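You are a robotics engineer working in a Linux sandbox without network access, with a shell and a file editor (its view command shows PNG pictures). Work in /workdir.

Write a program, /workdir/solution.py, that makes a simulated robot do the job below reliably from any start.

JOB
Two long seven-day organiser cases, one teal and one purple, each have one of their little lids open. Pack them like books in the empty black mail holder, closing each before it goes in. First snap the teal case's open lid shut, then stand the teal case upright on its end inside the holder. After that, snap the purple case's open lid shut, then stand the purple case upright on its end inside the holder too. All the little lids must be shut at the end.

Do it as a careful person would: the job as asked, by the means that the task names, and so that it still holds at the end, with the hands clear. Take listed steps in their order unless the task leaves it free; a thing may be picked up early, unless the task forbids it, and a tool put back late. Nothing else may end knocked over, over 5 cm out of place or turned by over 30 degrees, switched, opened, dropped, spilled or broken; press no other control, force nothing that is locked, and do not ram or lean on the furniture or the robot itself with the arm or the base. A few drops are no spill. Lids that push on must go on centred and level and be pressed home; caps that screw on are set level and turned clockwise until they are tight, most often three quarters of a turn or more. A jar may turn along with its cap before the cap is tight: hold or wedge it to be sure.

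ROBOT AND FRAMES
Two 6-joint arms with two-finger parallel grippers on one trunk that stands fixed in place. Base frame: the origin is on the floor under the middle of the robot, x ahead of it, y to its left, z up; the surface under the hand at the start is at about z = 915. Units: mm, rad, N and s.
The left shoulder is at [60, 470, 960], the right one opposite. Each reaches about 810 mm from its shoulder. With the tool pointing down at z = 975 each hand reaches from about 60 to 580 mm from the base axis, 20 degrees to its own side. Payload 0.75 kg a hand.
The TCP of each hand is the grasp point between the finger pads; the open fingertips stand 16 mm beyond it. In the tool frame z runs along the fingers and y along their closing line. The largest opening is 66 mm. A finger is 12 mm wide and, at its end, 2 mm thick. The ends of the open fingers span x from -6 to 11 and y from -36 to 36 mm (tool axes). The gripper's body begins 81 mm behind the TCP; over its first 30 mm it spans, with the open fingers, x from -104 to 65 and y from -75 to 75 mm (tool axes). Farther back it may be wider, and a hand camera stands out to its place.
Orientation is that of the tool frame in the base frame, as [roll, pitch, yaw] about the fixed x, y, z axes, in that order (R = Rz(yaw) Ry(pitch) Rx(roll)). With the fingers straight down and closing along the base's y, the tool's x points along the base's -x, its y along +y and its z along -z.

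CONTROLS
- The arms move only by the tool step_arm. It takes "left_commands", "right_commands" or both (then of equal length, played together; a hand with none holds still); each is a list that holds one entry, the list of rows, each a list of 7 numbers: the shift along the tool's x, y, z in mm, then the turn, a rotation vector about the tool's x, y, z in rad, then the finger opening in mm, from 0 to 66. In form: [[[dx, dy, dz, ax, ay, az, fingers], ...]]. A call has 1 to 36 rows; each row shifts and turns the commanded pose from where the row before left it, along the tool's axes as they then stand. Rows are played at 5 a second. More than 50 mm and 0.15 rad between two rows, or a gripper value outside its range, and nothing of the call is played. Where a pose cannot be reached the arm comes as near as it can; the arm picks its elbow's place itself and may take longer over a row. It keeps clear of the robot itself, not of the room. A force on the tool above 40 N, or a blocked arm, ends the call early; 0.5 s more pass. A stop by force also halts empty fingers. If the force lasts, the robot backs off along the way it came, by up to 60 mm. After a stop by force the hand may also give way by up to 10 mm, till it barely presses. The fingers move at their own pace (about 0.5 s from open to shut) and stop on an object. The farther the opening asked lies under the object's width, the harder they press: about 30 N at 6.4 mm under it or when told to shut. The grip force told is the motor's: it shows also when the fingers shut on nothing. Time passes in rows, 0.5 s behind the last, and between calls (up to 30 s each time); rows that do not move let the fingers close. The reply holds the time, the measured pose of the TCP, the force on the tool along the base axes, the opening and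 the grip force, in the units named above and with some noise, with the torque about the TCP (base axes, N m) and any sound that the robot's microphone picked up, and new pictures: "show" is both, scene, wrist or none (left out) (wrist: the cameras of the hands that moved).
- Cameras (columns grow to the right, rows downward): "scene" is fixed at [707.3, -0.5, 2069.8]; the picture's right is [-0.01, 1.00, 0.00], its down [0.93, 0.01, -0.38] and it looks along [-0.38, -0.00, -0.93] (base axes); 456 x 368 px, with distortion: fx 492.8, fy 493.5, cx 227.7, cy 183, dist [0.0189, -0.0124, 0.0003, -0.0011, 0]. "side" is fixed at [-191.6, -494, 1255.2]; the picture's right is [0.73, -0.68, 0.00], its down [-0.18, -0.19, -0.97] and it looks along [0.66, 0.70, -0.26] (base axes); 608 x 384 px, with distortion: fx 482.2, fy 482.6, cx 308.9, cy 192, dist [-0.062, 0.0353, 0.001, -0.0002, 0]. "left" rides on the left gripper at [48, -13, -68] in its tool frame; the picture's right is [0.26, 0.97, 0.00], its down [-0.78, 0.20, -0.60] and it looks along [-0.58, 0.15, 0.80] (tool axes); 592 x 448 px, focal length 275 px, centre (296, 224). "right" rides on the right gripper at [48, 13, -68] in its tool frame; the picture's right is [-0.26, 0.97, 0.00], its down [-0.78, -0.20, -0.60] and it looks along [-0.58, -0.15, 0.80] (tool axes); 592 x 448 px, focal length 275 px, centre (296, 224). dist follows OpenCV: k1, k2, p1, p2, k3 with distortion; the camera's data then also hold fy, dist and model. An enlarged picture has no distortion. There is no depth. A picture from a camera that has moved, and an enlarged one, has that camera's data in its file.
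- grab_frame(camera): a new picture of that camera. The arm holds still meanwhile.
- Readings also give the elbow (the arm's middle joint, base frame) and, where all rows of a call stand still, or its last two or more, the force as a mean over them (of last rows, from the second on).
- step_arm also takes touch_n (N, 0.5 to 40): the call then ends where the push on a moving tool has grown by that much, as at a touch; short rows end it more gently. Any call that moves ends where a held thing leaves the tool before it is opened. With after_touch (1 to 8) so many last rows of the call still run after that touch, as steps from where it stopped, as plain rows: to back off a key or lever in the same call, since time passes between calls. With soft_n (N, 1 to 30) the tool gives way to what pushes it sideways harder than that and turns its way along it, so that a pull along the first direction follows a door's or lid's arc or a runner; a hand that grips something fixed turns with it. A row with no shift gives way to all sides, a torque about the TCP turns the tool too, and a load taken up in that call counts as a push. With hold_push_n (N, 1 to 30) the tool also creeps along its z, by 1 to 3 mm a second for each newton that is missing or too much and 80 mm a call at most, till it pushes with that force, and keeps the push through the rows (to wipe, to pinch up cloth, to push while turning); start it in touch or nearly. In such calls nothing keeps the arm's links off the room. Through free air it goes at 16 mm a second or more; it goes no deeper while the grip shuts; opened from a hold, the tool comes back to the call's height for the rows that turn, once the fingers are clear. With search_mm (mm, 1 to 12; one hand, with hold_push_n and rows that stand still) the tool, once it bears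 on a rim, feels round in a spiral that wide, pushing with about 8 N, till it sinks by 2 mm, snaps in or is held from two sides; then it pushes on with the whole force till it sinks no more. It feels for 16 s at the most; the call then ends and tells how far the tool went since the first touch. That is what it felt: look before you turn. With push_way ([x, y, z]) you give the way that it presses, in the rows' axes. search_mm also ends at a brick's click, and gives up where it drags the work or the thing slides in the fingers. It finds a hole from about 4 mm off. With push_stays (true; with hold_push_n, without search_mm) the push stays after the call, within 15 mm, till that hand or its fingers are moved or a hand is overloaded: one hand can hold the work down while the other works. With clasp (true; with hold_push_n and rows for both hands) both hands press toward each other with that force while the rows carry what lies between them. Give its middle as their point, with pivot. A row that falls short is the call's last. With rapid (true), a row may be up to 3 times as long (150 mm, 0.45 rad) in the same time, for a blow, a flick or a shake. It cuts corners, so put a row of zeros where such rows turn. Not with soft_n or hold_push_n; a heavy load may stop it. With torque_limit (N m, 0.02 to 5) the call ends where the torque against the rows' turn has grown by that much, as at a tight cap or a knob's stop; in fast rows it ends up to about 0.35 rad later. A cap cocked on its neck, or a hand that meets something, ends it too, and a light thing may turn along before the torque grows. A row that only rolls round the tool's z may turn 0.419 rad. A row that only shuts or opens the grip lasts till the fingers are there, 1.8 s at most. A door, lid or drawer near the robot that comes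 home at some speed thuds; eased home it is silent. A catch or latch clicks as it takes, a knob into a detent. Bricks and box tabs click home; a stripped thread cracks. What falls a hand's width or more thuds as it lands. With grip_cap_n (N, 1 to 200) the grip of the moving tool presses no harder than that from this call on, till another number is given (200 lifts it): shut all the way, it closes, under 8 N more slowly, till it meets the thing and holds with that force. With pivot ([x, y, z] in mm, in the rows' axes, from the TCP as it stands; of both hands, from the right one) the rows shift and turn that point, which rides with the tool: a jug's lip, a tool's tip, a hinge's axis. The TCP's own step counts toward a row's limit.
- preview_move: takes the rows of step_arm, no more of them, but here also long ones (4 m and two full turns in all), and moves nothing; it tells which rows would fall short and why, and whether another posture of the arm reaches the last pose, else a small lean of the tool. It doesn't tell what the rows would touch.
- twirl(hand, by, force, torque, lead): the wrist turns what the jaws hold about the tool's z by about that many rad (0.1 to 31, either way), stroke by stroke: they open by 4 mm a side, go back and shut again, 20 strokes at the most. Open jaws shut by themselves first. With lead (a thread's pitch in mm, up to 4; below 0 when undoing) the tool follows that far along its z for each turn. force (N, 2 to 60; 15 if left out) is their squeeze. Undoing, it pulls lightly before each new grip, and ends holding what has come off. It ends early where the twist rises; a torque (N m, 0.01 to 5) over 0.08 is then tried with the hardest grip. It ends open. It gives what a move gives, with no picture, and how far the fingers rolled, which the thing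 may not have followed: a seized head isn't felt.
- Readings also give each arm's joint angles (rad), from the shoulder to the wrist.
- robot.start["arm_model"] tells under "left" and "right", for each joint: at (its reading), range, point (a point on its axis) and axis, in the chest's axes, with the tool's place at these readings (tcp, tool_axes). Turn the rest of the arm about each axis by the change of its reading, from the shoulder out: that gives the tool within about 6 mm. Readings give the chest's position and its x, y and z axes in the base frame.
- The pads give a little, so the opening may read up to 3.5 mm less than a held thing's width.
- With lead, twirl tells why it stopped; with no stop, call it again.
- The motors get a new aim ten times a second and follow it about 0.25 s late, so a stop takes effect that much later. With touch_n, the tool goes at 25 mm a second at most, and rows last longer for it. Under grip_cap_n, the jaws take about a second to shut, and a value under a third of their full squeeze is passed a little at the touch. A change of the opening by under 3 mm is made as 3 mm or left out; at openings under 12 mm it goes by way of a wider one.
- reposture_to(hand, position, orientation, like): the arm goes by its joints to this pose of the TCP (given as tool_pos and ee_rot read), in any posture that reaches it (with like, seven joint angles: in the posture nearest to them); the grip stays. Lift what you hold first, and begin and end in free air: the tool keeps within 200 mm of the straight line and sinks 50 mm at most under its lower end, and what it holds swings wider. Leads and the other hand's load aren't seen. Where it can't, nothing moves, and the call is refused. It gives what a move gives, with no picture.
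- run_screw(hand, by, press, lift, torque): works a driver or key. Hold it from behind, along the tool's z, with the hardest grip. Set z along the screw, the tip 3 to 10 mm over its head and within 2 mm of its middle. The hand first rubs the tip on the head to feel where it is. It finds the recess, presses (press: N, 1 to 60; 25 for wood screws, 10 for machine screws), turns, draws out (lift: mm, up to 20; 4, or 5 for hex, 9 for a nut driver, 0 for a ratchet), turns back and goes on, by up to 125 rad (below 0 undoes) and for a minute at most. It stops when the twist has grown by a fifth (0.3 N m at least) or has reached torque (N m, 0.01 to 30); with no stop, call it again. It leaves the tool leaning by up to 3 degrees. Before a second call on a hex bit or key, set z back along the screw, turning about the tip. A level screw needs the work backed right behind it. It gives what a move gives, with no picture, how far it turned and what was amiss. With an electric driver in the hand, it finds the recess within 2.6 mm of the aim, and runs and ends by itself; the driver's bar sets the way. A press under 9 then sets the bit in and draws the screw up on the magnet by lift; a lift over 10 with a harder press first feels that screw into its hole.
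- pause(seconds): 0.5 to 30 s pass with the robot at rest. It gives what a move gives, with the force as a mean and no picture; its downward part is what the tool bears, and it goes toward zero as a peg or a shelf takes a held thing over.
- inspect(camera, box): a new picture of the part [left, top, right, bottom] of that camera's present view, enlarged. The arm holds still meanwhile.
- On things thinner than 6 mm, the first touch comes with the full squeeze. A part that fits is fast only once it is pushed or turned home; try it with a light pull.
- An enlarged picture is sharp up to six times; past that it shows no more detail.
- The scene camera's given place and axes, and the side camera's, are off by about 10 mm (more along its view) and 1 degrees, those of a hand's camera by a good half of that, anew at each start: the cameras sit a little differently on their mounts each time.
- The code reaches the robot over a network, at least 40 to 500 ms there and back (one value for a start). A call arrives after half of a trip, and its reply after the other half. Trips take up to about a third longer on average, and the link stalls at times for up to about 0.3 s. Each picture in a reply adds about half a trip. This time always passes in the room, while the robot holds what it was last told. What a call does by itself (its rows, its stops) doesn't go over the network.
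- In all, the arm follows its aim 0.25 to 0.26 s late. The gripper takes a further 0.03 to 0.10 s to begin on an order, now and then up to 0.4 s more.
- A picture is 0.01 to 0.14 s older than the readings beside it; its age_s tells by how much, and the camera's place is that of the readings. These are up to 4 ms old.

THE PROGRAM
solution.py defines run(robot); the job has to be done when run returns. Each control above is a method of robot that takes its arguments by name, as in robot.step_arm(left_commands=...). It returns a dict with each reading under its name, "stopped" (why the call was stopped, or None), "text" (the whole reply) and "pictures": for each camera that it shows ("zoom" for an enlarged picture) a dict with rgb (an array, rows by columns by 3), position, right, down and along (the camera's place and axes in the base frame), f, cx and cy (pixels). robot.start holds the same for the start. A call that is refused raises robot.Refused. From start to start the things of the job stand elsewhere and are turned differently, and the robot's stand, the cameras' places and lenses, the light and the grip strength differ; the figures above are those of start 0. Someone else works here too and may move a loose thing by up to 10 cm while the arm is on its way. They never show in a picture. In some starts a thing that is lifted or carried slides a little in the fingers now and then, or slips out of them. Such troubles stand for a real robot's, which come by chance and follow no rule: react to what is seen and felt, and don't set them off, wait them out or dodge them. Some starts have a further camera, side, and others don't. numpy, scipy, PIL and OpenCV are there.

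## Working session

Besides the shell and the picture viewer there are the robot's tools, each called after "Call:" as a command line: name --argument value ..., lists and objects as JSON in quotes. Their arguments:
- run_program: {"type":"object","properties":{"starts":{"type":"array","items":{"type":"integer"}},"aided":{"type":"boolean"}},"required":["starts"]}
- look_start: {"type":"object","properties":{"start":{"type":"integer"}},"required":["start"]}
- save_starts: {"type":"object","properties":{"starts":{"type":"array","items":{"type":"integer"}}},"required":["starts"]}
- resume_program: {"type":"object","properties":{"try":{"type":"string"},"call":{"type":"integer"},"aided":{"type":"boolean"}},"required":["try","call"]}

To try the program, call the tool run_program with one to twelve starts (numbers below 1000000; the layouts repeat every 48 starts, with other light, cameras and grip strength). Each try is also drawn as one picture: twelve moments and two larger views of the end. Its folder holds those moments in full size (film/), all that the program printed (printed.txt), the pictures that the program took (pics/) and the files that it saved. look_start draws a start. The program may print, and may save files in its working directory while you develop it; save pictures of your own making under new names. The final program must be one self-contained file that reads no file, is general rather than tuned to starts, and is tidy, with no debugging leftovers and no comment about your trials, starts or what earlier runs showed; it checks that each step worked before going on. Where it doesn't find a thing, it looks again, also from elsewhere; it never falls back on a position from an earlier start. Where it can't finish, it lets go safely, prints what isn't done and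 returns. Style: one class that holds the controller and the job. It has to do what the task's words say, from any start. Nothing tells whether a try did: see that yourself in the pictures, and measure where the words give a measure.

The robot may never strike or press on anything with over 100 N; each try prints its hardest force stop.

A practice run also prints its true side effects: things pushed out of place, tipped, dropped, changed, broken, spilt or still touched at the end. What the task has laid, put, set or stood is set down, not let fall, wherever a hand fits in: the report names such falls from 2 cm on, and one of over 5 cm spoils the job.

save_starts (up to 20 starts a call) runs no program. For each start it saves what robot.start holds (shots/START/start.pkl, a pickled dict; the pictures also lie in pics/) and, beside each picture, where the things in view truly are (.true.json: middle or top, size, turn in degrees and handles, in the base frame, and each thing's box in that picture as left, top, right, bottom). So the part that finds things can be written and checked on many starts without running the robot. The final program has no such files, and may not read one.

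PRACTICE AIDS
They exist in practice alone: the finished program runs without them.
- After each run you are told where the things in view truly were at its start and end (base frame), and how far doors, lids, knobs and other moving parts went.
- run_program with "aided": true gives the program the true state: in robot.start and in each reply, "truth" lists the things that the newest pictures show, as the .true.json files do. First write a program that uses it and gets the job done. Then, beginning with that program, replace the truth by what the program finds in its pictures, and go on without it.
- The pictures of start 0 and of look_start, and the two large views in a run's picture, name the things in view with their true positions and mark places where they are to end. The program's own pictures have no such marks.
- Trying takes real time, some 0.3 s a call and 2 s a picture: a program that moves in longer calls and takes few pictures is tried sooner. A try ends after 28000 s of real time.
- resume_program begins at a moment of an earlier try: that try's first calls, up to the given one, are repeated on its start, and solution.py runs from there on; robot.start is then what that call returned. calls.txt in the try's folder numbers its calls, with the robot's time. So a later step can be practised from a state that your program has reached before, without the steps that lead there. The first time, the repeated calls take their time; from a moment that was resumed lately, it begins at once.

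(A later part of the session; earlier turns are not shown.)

View /workdir/runs/021_start391/film.png

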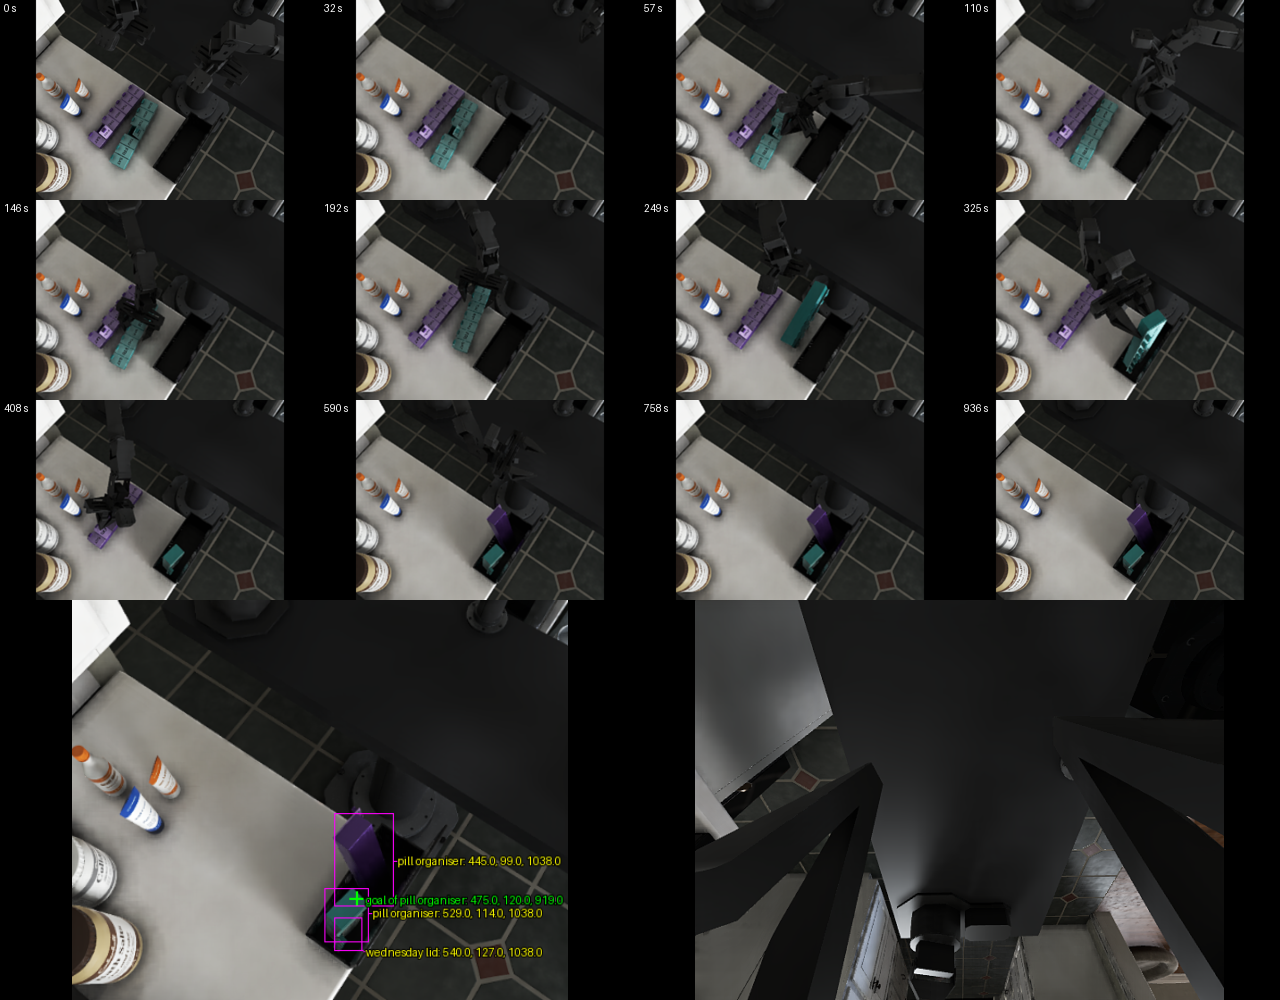

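```bash
cd /workdir; grep -n '' runs/021_start391/trace.txt | cut -c1-240 | sed -n '/take purple/,/survey  #309/p' | head -80
```

```text
87:take purple #241 t=427
88:  plan_standing 1s right risk 0.8 pick 0.2 face 0 from (25,-246,1) grasp [-105.   -4.   24.] z[ 0.  0. -1.] x[1. 0. 0.] slot [-27.7  15.1] facing 80 tilt 15
89:      q5=0.48@1 m0.33
90:   look #248 h:92/153,50/50,0/0 t:18/21,0/0,0/0 p:286/298,167/197,65/75 skew(2 4 -3|-1.1 -1.1 -3.5)
91:   look #250 h:0/0 t:0/0 p:72/79 skew(2 4 -3|-1.1 -1.2 -3.6)
92:   move #256 miss (-1 0 -8|-0.7 0.6 0.1)
93:   look #259 h:96/152,55/59,0/0 t:19/21,0/0,0/0 p:238/257,134/151,77/100 skew(2 3 -3|-1.8 -0.8 -3.8) slip(1 1 0|-0.2 -0.5 -0.1) w49.3
94:stand  #259 t=458
95:   look #266 h:91/152,138/148,14/15 t:19/21,0/0,40/40 p:207/241,211/220,68/96 skew(3 1 -1|-1.6 0.1 -3.7) slip(1 1 -1|-4.0 -1.8 0.1) w47.6
96:   look #280 h:89/142,194/208,0/0 t:19/21,114/116,0/0 p:88/96,149/169,72/97 skew(2 1 3|-0.9 1.2 -4.3) slip(1 1 -1|-4.2 -1.9 0.2) w47.8
97:   look #288 h:87/139,168/199,0/0 t:19/21,114/116,0/0 p:122/133,129/148,69/95 skew(2 1 3|-1.1 1.4 -4.3) slip(1 1 -1|-4.5 -1.9 0.2) w47.8
98:   look #294 h:62/130,131/159,9/9 t:17/21,107/109,0/0 p:84/93,91/106,76/94 skew(2 1 2|-1.2 0.8 -4.6) slip(1 1 -2|-7.0 -1.9 0.5) w46.6
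99:   look #302 h:63/145,115/145,0/0 t:18/21,39/45,12/13 p:47/50,16/33,75/92 skew(0 1 1|-1.2 1.0 -4.5) slip(1 1 -3|-7.6 -2.0 0.1) w46.6
100:let_go  #302 t=501
101:   press 2 #303 (-0 -0 -15|0.6 -0.6 -0.1) [17.1, 17.9, -0.5]
102:   press 2 #304 (-2 -4 -0|1.6 -0.5 -0.3) [13.9, 14.5, 6.3]
103:   look #309 h:70/161,169/193,13/20 t:18/21,9/11,31/33 p:0/69,0/25,36/100 skew(-3 2 1|-1.2 0.0 -4.3)
104:survey  #309 t=512
107:take purple #316 t=527
108:  plan_standing 2s right risk 0.7 pick 0.2 face 0 from (-20,-10,96) grasp [-71.  -4.  24.] z[ 0.  0. -1.] x[1. 0. 0.] slot [-27.7  15.1] facing 80 tilt 0
109:      q3=0.65@0 m0.20
110:  plan_standing 4s left risk 7.6 pick 4.6 face 1 from (-20,-10,96) grasp [-104.6   -1.    17. ] z[ 0.5  0.9 -0. ] x[ 0.9 -0.5  0. ] goal (-40,-215,-15)
111:  plan_standing 6s left risk 583.8 pick 580.8 face 2 from (-20,-10,96) grasp [-70.9   0.    0.6] z[-0.3  0.   1. ] x[1.  0.  0.3] slot [-50.6 -17.7] facing -130 tilt 15
112:      q5=2.05@7 m0.15 fH=17@4 cW=5@3
113:  plan_standing 5s none
114:   look #326 h:74/151,119/127,23/29 t:17/21,83/86,38/38 p:93/138,0/0,46/132 skew(-2 1 2|-0.3 -1.5 -4.9)
115:   look #329 h:9/14 t:37/39 p:39/130 skew(-2 1 2|-0.3 -1.3 -4.9)
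116:PRINT setback: the purple case is not seen where it should be
117:back_off  #329 t=580
118:survey  #331 t=588
119:  found teal #338 True (527 102 1039|-61.9 74.4 61.0) {} PACKED 20/21,113/115 
120:  found purple #338 True (457 115 1039|98.5 67.7 -84.9) {}  101/152,133/202 
121:take purple #338 t=598
122:  plan_standing 3s right risk 0.8 pick 0.4 face 0 from (-18,-7,92) grasp [-65.  -4.  24.] z[ 0.  0. -1.] x[-1.  0.  0.] slot [-27.7  15.1] facing 80 tilt 0
123:      q3=0.70@0 m0.25
124:  plan_standing 4s left risk 7.1 pick 4.2 face 1 from (-18,-7,92) grasp [-104.6   -1.    17. ] z[ 0.5  0.9 -0. ] x[ 0.9 -0.5  0. ] goal (-40,-215,-15)
125:  plan_standing 6s left risk 553.5 pick 550.0 face 2 from (-18,-7,92) grasp [-65.1   0.    2.1] z[-0.3  0.   1. ] x[-1.  -0.  -0.3] slot [-80.9 -14. ] facing -150 tilt -0
126:      q5=1.92@7 m0.28 fH=11@6 cW=4@4
127:  plan_standing 3s none
128:   look #347 h:72/151,121/128,104/122 t:18/21,87/90,49/52 p:97/135,53/109,40/122 skew(7 -2 1|0.5 1.6 -4.4)
129:   look #349 h:80/109 t:40/41 p:45/138 skew(6 -1 1|0.5 1.6 -4.2)
130:PRINT setback: the purple case is not seen where it should be
131:back_off  #349 t=647
132:survey  #351 t=654
133:  found teal #358 True (526 102 1039|-61.7 74.7 61.3) {} PACKED 19/21,100/103 
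134:  found purple #358 True (458 117 1039|99.8 68.7 -83.7) {}  99/151,136/201 
135:take purple #358 t=666
136:  plan_standing 2s right risk 0.9 pick 0.3 face 0 from (-17,-5,90) grasp [-105.   -4.   24.] z[ 0.  0. -1.] x[1. 0. 0.] slot [-27.7  15.1] facing 80 tilt 15
137:      q5=0.47@1 m0.32
138:  plan_standing 3s left risk 6.5 pick 3.5 face 1 from (-17,-5,90) grasp [-104.6   -1.    17. ] z[ 0.5  0.9 -0. ] x[ 0.9 -0.5  0. ] goal (-40,-215,-15)
139:  plan_standing 3s left risk 626.7 pick 623.0 face 2 from (-17,-5,90) grasp [-36.9   0.    0.6] z[-0.3  0.   1. ] x[1.  0.  0.3] slot [-80.9 -14. ] facing -150 tilt -0
140:      q5=1.89@7 m0.31 fH=11@3 cW=4@4
141:  plan_standing 3s none
142:   look #367 h:72/151,113/121,5/21 t:18/21,60/62,23/29 p:96/137,0/0,31/90 skew(-0 3 0|0.5 -0.4 -4.4)
143:   look #369 h:5/19 t:22/28 p:27/80 skew(-0 3 0|0.4 -0.3 -4.3)
144:PRINT setback: the purple case is not seen where it should be
145:back_off  #369 t=710
146:survey  #371 t=718
147:  found teal #379 True (526 101 1039|-62.1 74.5 61.5) {} PACKED 20/21,82/84 
148:  found purple #379 True (459 118 1039|100.3 68.8 -83.4) {}  101/152,138/201 
149:take purple #379 t=729
150:  plan_standing 2s right risk 1.2 pick 0.5 face 0 from (-17,-4,89) grasp [-99.  -4.  24.] z[ 0.  0. -1.] x[-1.  0.  0.] slot [-27.7  15.1] facing 80 tilt 15
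151:      q5=0.44@1 m0.29
152:  plan_standing 3s left risk 6.5 pick 3.6 face 1 from (-17,-4,89) grasp [-104.6   -1.    17. ] z[ 0.5  0.9 -0. ] x[ 0.9 -0.5  0. ] goal (-40,-215,-15)
153:  plan_standing 3s left risk 593.3 pick 589.7 face 2 from (-17,-4,89) grasp [-36.9   0.    0.6] z[-0.3  0.   1. ] x[1.  0.  0.3] slot [-80.9 -14. ] facing -150 tilt -0
154:      q5=1.89@7 m0.31 fH=11@3 cW=4@2
155:  plan_standing 4s none
156:   look #388 h:70/151,129/137,87/120 t:18/21,61/65,44/50 p:96/138,21/66,55/163 skew(5 -1 1|0.6 1.8 -4.4)
157:   look #393 h:71/107 t:46/46 p:56/166 skew(5 -2 1|0.7 1.5 -4.4)
158:PRINT setback: the purple case is not seen where it should be
159:back_off  #393 t=783
160:survey  #395 t=791
161:  found teal #402 True (526 102 1039|-61.7 74.7 61.3) {} PACKED 20/21,100/103 
162:  found purple #402 True (459 118 1039|100.6 69.0 -83.3) {}  100/152,138/201 
163:take purple #402 t=803
164:  plan_standing 3s right risk 2.1 pick 1.0 face 0 from (-17,-3,88) grasp [-70.6  -4.   23. ] z[ 0.5  0.  -0.9] x[0.9 0.  0.5] slot [-24.6  13.2] facing 70 tilt 30
165:      q3=0.67@5 m0.22 fH=17@4 cW=16@0
166:  plan_standing 4s left risk 6.4 pick 3.5 face 1 from (-17,-3,88) grasp [-104.6   -1.    17. ] z[ 0.5  0.9 -0. ] x[ 0.9 -0.5  0. ] goal (-40,-215,-15)
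167:  plan_standing 6s left risk 618.1 pick 614.4 face 2 from (-17,-3,88) grasp [-36.9   0.    0.6] z[-0.3  0.   1. ] x[1.  0.  0.3] slot [-80.9 -14. ] facing -150 tilt -0
168:      q5=1.89@7 m0.31 fH=11@5 cW=4@4
```

```bash
cd /workdir; cat src/geometry.py | sed -n 1,140p; cat /tmp/pics.py; cat dev/calls.py
```

```text
"""Shut the open lid of the teal and of the purple pill case and stand both in the mail holder.

Lengths are in mm, angles in rad, poses are 4x4 matrices in the robot's base frame.
A case's frame has x along it (Sunday to Saturday), y towards the hinges and z up from its underside.
The holder's frame has x along it, y towards its back plate and z up from the counter.
"""
from itertools import product
from types import SimpleNamespace as Record

import cv2
import numpy as np
from scipy.sparse.csgraph import dijkstra
from scipy.spatial.transform import Rotation

DEG = np.pi / 180
COUNTER_Z = 915.0
AHEAD = (350, 0)     # the middle of the area that is searched
COLOURS = ("teal", "purple")
MOST_STEPS = 70
MOST_SETBACKS, MOST_REPEATS = 12, 6     # since the last lid was shut or case packed; repeats are alike and in a row
MOST_MISHAPS = 7     # with a case in the fingers, before it is put back: a slide counts one, a setback three


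# ---------------------------------------------------------------- poses and boxes

def turn(axis, angle):
    """Rotation matrices about the x, y or z axis (0, 1, 2)."""
    angle = np.asarray(angle, float)
    i, j = (axis + 1) % 3, (axis + 2) % 3
    R = np.zeros(angle.shape + (3, 3))
    R[..., axis, axis] = 1
    R[..., i, i] = R[..., j, j] = np.cos(angle)
    R[..., j, i] = np.sin(angle)
    R[..., i, j] = -np.sin(angle)
    return R


def pose(R=np.eye(3), p=(0, 0, 0)):
    R, p = np.asarray(R, float), np.asarray(p, float)
    T = np.zeros(np.broadcast_shapes(R.shape[:-2], p.shape[:-1]) + (4, 4))
    T[..., :3, :3], T[..., :3, 3], T[..., 3, 3] = R, p, 1
    return T


def shift(x=0, y=0, z=0):
    return pose(p=np.stack(np.broadcast_arrays(x, y, z), -1))


def inv(T):
    R = T[..., :3, :3].swapaxes(-1, -2)
    return pose(R, -(R @ T[..., :3, 3:])[..., 0])


def apply(T, X):
    X = np.asarray(X, float)
    origin = T[..., :3, 3] if X.ndim == 1 else T[..., None, :3, 3]
    return X @ T[..., :3, :3].swapaxes(-1, -2) + origin


def twist(A, B):
    """The shift and the turn, along the base axes, that lead from pose A to pose B."""
    return np.r_[B[:3, 3] - A[:3, 3], Rotation.from_matrix(B[:3, :3] @ A[:3, :3].T).as_rotvec()]


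def nudge(T, d):
    return pose(Rotation.from_rotvec(d[..., 3:]).as_matrix() @ T[:3, :3], T[:3, 3] + d[..., :3])


def size_of(d):
    """A twist's size in mm; its turn counts as at the end of a case."""
    return max(np.linalg.norm(d[:3]), 120 * np.linalg.norm(d[3:]))


def grid(*axes):
    """All combinations of the given values, as one array for each axis."""
    return [a.ravel() for a in np.meshgrid(*axes, indexing="ij")]


def box(lo, hi, T=np.eye(4)):
    """A box as (pose of its middle, half sizes)."""
    lo, hi = np.array(lo, float), np.array(hi, float)
    return T @ pose(p=(lo + hi) / 2), (hi - lo) / 2


def moved(T, boxes):
    return [(T @ B, half) for B, half in boxes]


def gaps(P, radius, boxes):
    """The least distance between the boxes and each set of balls (P: ..., balls, 3)."""
    X = np.ascontiguousarray(np.moveaxis(P, -1, 0), np.float32)
    flat = X.reshape(3, -1)
    best = np.full(flat.shape[1], np.inf, np.float32)
    for T, half in boxes:
        B = inv(T).astype(np.float32)
        d = np.abs(B[:3, :3] @ flat + B[:3, 3:]) - half.astype(np.float32)[:, None]
        depth = np.minimum(np.maximum(np.maximum(d[0], d[1]), d[2]), 0)
        d = np.square(np.maximum(d, 0))
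        best = np.minimum(best, np.sqrt(d[0] + d[1] + d[2]) + depth)
    return (best.reshape(P.shape[:-1]) - radius).min(-1)


# ---------------------------------------------------------------- the things of the job

CASE_END, LID_PITCH, LIDS = 119.0, 34.0, 7
AJAR = 4.5 * DEG     # a lid that rests on its catch
CASE_SECTION = np.array([(22, 0), (22, 28), (-25, 39), (-30, 39), (-30, 26), (-22, 0)], float)
CASE_POINTS = np.array([(x, y, z) for x in np.linspace(-CASE_END, CASE_END, 17) for y, z in CASE_SECTION])
HOLDER_END, HOLDER_SIDE, WALL, RIM, PLATE, FLOOR = 100.0, 40.0, 3.0, 110.0, 250.0, 4.0


def title(name):
    return "the holder" if name == "holder" else f"the {name} case"


def resting_on(a, b):
    """A case's pose when it lies on the counter on corners a and b of its section."""
    y, z = CASE_SECTION[b] - CASE_SECTION[a]
    R = turn(0, -np.arctan2(z, y))
    return pose(R, (0, 0, -(CASE_POINTS @ R[2]).min()))


RESTS = np.array([resting_on(a, (a + 1) % 6) for a in (5, 0, 1, 4)])     # lids, tabs, underside or hinges on top


def face_up(T):
    """Which of the ways to rest comes nearest to a case's pose."""
    return int((RESTS[:, 2, :3] @ T[2, :3]).argmax())


def height_of(T):
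    """How far a case's lowest point is above the counter."""
    return apply(T, CASE_POINTS)[..., 2].min(-1) - COUNTER_Z


def rest_of(T):
    """What is left of a pose on the counter without its place and heading."""
    return pose(turn(2, -np.arctan2(T[1, 0], T[0, 0])) @ T[:3, :3], (0, 0, T[2, 3] - COUNTER_Z))


import sys,pickle,cv2,numpy as np
sys.path.insert(0,'/workdir/dev'); from mont import mont
s,log=pickle.load(open(f'/workdir/runs/{sys.argv[1]}/log.pkl','rb'))
ims=[]
for c in map(int,sys.argv[2].split(',')):
    m,kw,r=log[c-1]
    for k,p in r.get('pictures',{}).items():
        im=np.ascontiguousarray((255*(p['rgb']/255)**0.7).astype(np.uint8)[...,::-1]); cv2.putText(im,f'{c} {kw.get("camera")}',(5,20),0,0.6,(0,255,255),2); ims.append(im)
mont(ims,int(sys.argv[3]) if len(sys.argv)>3 else 3,'/tmp/a.png',float(sys.argv[4]) if len(sys.argv)>4 else 0.85)
import pickle,sys,numpy as np
s,log=pickle.load(open(f'/workdir/runs/{sys.argv[1]}/log.pkl','rb'))
np.set_printoptions(suppress=True,linewidth=200,precision=1)
for i in range(int(sys.argv[2])-1,min(int(sys.argv[3]),len(log))):
    m,kw,r=log[i]
    if m=='step_arm':
        side='left' if 'left_commands' in kw else 'right'; rows=np.array(kw[side+'_commands'][0]); t=rows.sum(0)
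        print(i+1,side[0],len(rows),'sum',t[:3],np.degrees(t[3:6]),'->',r[side+'_tool_pos'],r[side+'_joint angles'],'F',r[side+'_ft_force'],'w',r[side+'_width'],{k:v for k,v in kw.items() if 'comm' not in k and k!='push_way'} or '',r['stopped'] or '',r.get('heard',''))
    else: print(i+1,m,kw.get('camera'))
```

```bash
cd /workdir; python dev/calls.py 021_start391 289 312; python /tmp/pics.py 021_start391 300,301,302,307,308,309 3 0.8
```

```text
289 r 5 sum [23.6 -5.1 -0.4] [0.5 0.2 2.3] -> [391.5, 116.8, 1248.4] [0.894, 0.529, 0.0, 0.855, 1.323, 0.597, -1.415] F [17.8, 22.4, 5.4] w 47.8   
290 r 9 sum [ 52.8 -12.9   7.9] [-0.3  2.   4.8] -> [405.8, 114.4, 1226.9] [0.869, 0.548, 0.0, 0.895, 1.421, 0.607, -1.47] F [0.6, 3.1, 4.1] w 46.6   
291 r 3 sum [ 8.8 -0.5  3. ] [0.3 0.6 0.4] -> [408.6, 116.0, 1217.8] [0.869, 0.557, 0.0, 0.906, 1.424, 0.6, -1.473] F [-4.9, -6.1, 0.8] w 46.6   
292 grab_frame right
293 inspect scene
294 inspect side
295 r 6 sum [ 31.4 -16.4   3.6] [2.3 0.8 4.3] -> [424.2, 118.0, 1189.7] [0.86, 0.583, 0.0, 0.948, 1.511, 0.565, -1.506] F [0.9, 0.7, 4.6] w 46.6   
296 r 7 sum [ 24.9 -19.    2.7] [-0.1  0.4  4.3] -> [444.9, 118.7, 1158.0] [0.833, 0.649, 0.0, 0.927, 1.543, 0.592, -1.477] F [-17.8, -17.4, -4.5] w 46.6   
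297 r 5 sum [-18.3   6.2  -5.9] [ 0.2 -1.4 -1.2] -> [446.0, 118.7, 1152.7] [0.833, 0.649, 0.0, 0.941, 1.562, 0.585, -1.501] F [16.8, 17.9, 0.0] w 46.6   
298 r 3 sum [-11.2   4.   -1.2] [-0.7 -0.8 -0.5] -> [444.2, 118.4, 1155.2] [0.834, 0.644, 0.0, 0.941, 1.552, 0.586, -1.494] F [2.4, 2.3, -8.7] w 46.6   
299 r 2 sum [-5.1 -0.5 -1.1] [-0.1 -0.6  0.1] -> [442.3, 118.4, 1161.4] [0.834, 0.642, 0.0, 0.934, 1.564, 0.593, -1.497] F [10.9, 11.9, -4.1] w 46.6   
300 grab_frame right
301 inspect scene
302 inspect side
303 r 8 sum [ 0. -0. -0.] [0. 0. 0.] -> [441.9, 117.9, 1145.9] [0.834, 0.641, 0.0, 0.995, 1.665, 0.595, -1.623] F [17.1, 17.9, -0.5] w 44.8 {'hold_push_n': 2}  
304 r 8 sum [-0.2 -0.3  0.5] [-0.1  0.6  0.5] -> [439.6, 114.0, 1144.9] [0.834, 0.621, 0.0, 1.049, 1.765, 0.599, -1.728] F [13.9, 14.5, 6.3] w 44.8 {'hold_push_n': 2}  
305 r 2 sum [ 0.1  0.  -0. ] [-0.  0. -0.] -> [437.2, 114.9, 1140.6] [0.838, 0.62, 0.0, 1.056, 1.752, 0.599, -1.723] F [8.4, 8.8, 1.9] w 65.8   
306 r 14 sum [-22.3   1.3 -55.3] [ 0.2 -1.8 -0.9] -> [430.7, 64.6, 1145.0] [0.778, 0.461, 0.0, 1.319, 1.876, 0.686, -1.883] F [15.1, 16.7, 0.5] w 65.8   
307 grab_frame right
308 inspect scene
309 inspect side
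310 r 2 sum [-36.   19.1   1.2] [-2.4 -3.3 -0.3] -> [413.8, 65.6, 1175.6] [0.796, 0.421, 0.0, 1.316, 1.895, 0.702, -1.876] F [1.3, 1.3, -6.7] w 65.8   
311 r 8 sum [ 18.4 221.6  62. ] [-33.3  17.6   2.3] -> [188.8, 92.3, 1177.8] [1.056, 0.304, 0.0, 1.314, 1.382, 1.0, -1.426] F [10.2, 17.7, 3.4] w 65.8   
312 r 6 sum [ 42.2 141.4  53.4] [-17.   24.7   3.8] -> [42.9, 40.3, 1143.5] [1.297, 0.201, 0.0, 1.344, 0.962, 1.237, -1.038] F [4.1, 15.9, 3.0] w 65.8   
```

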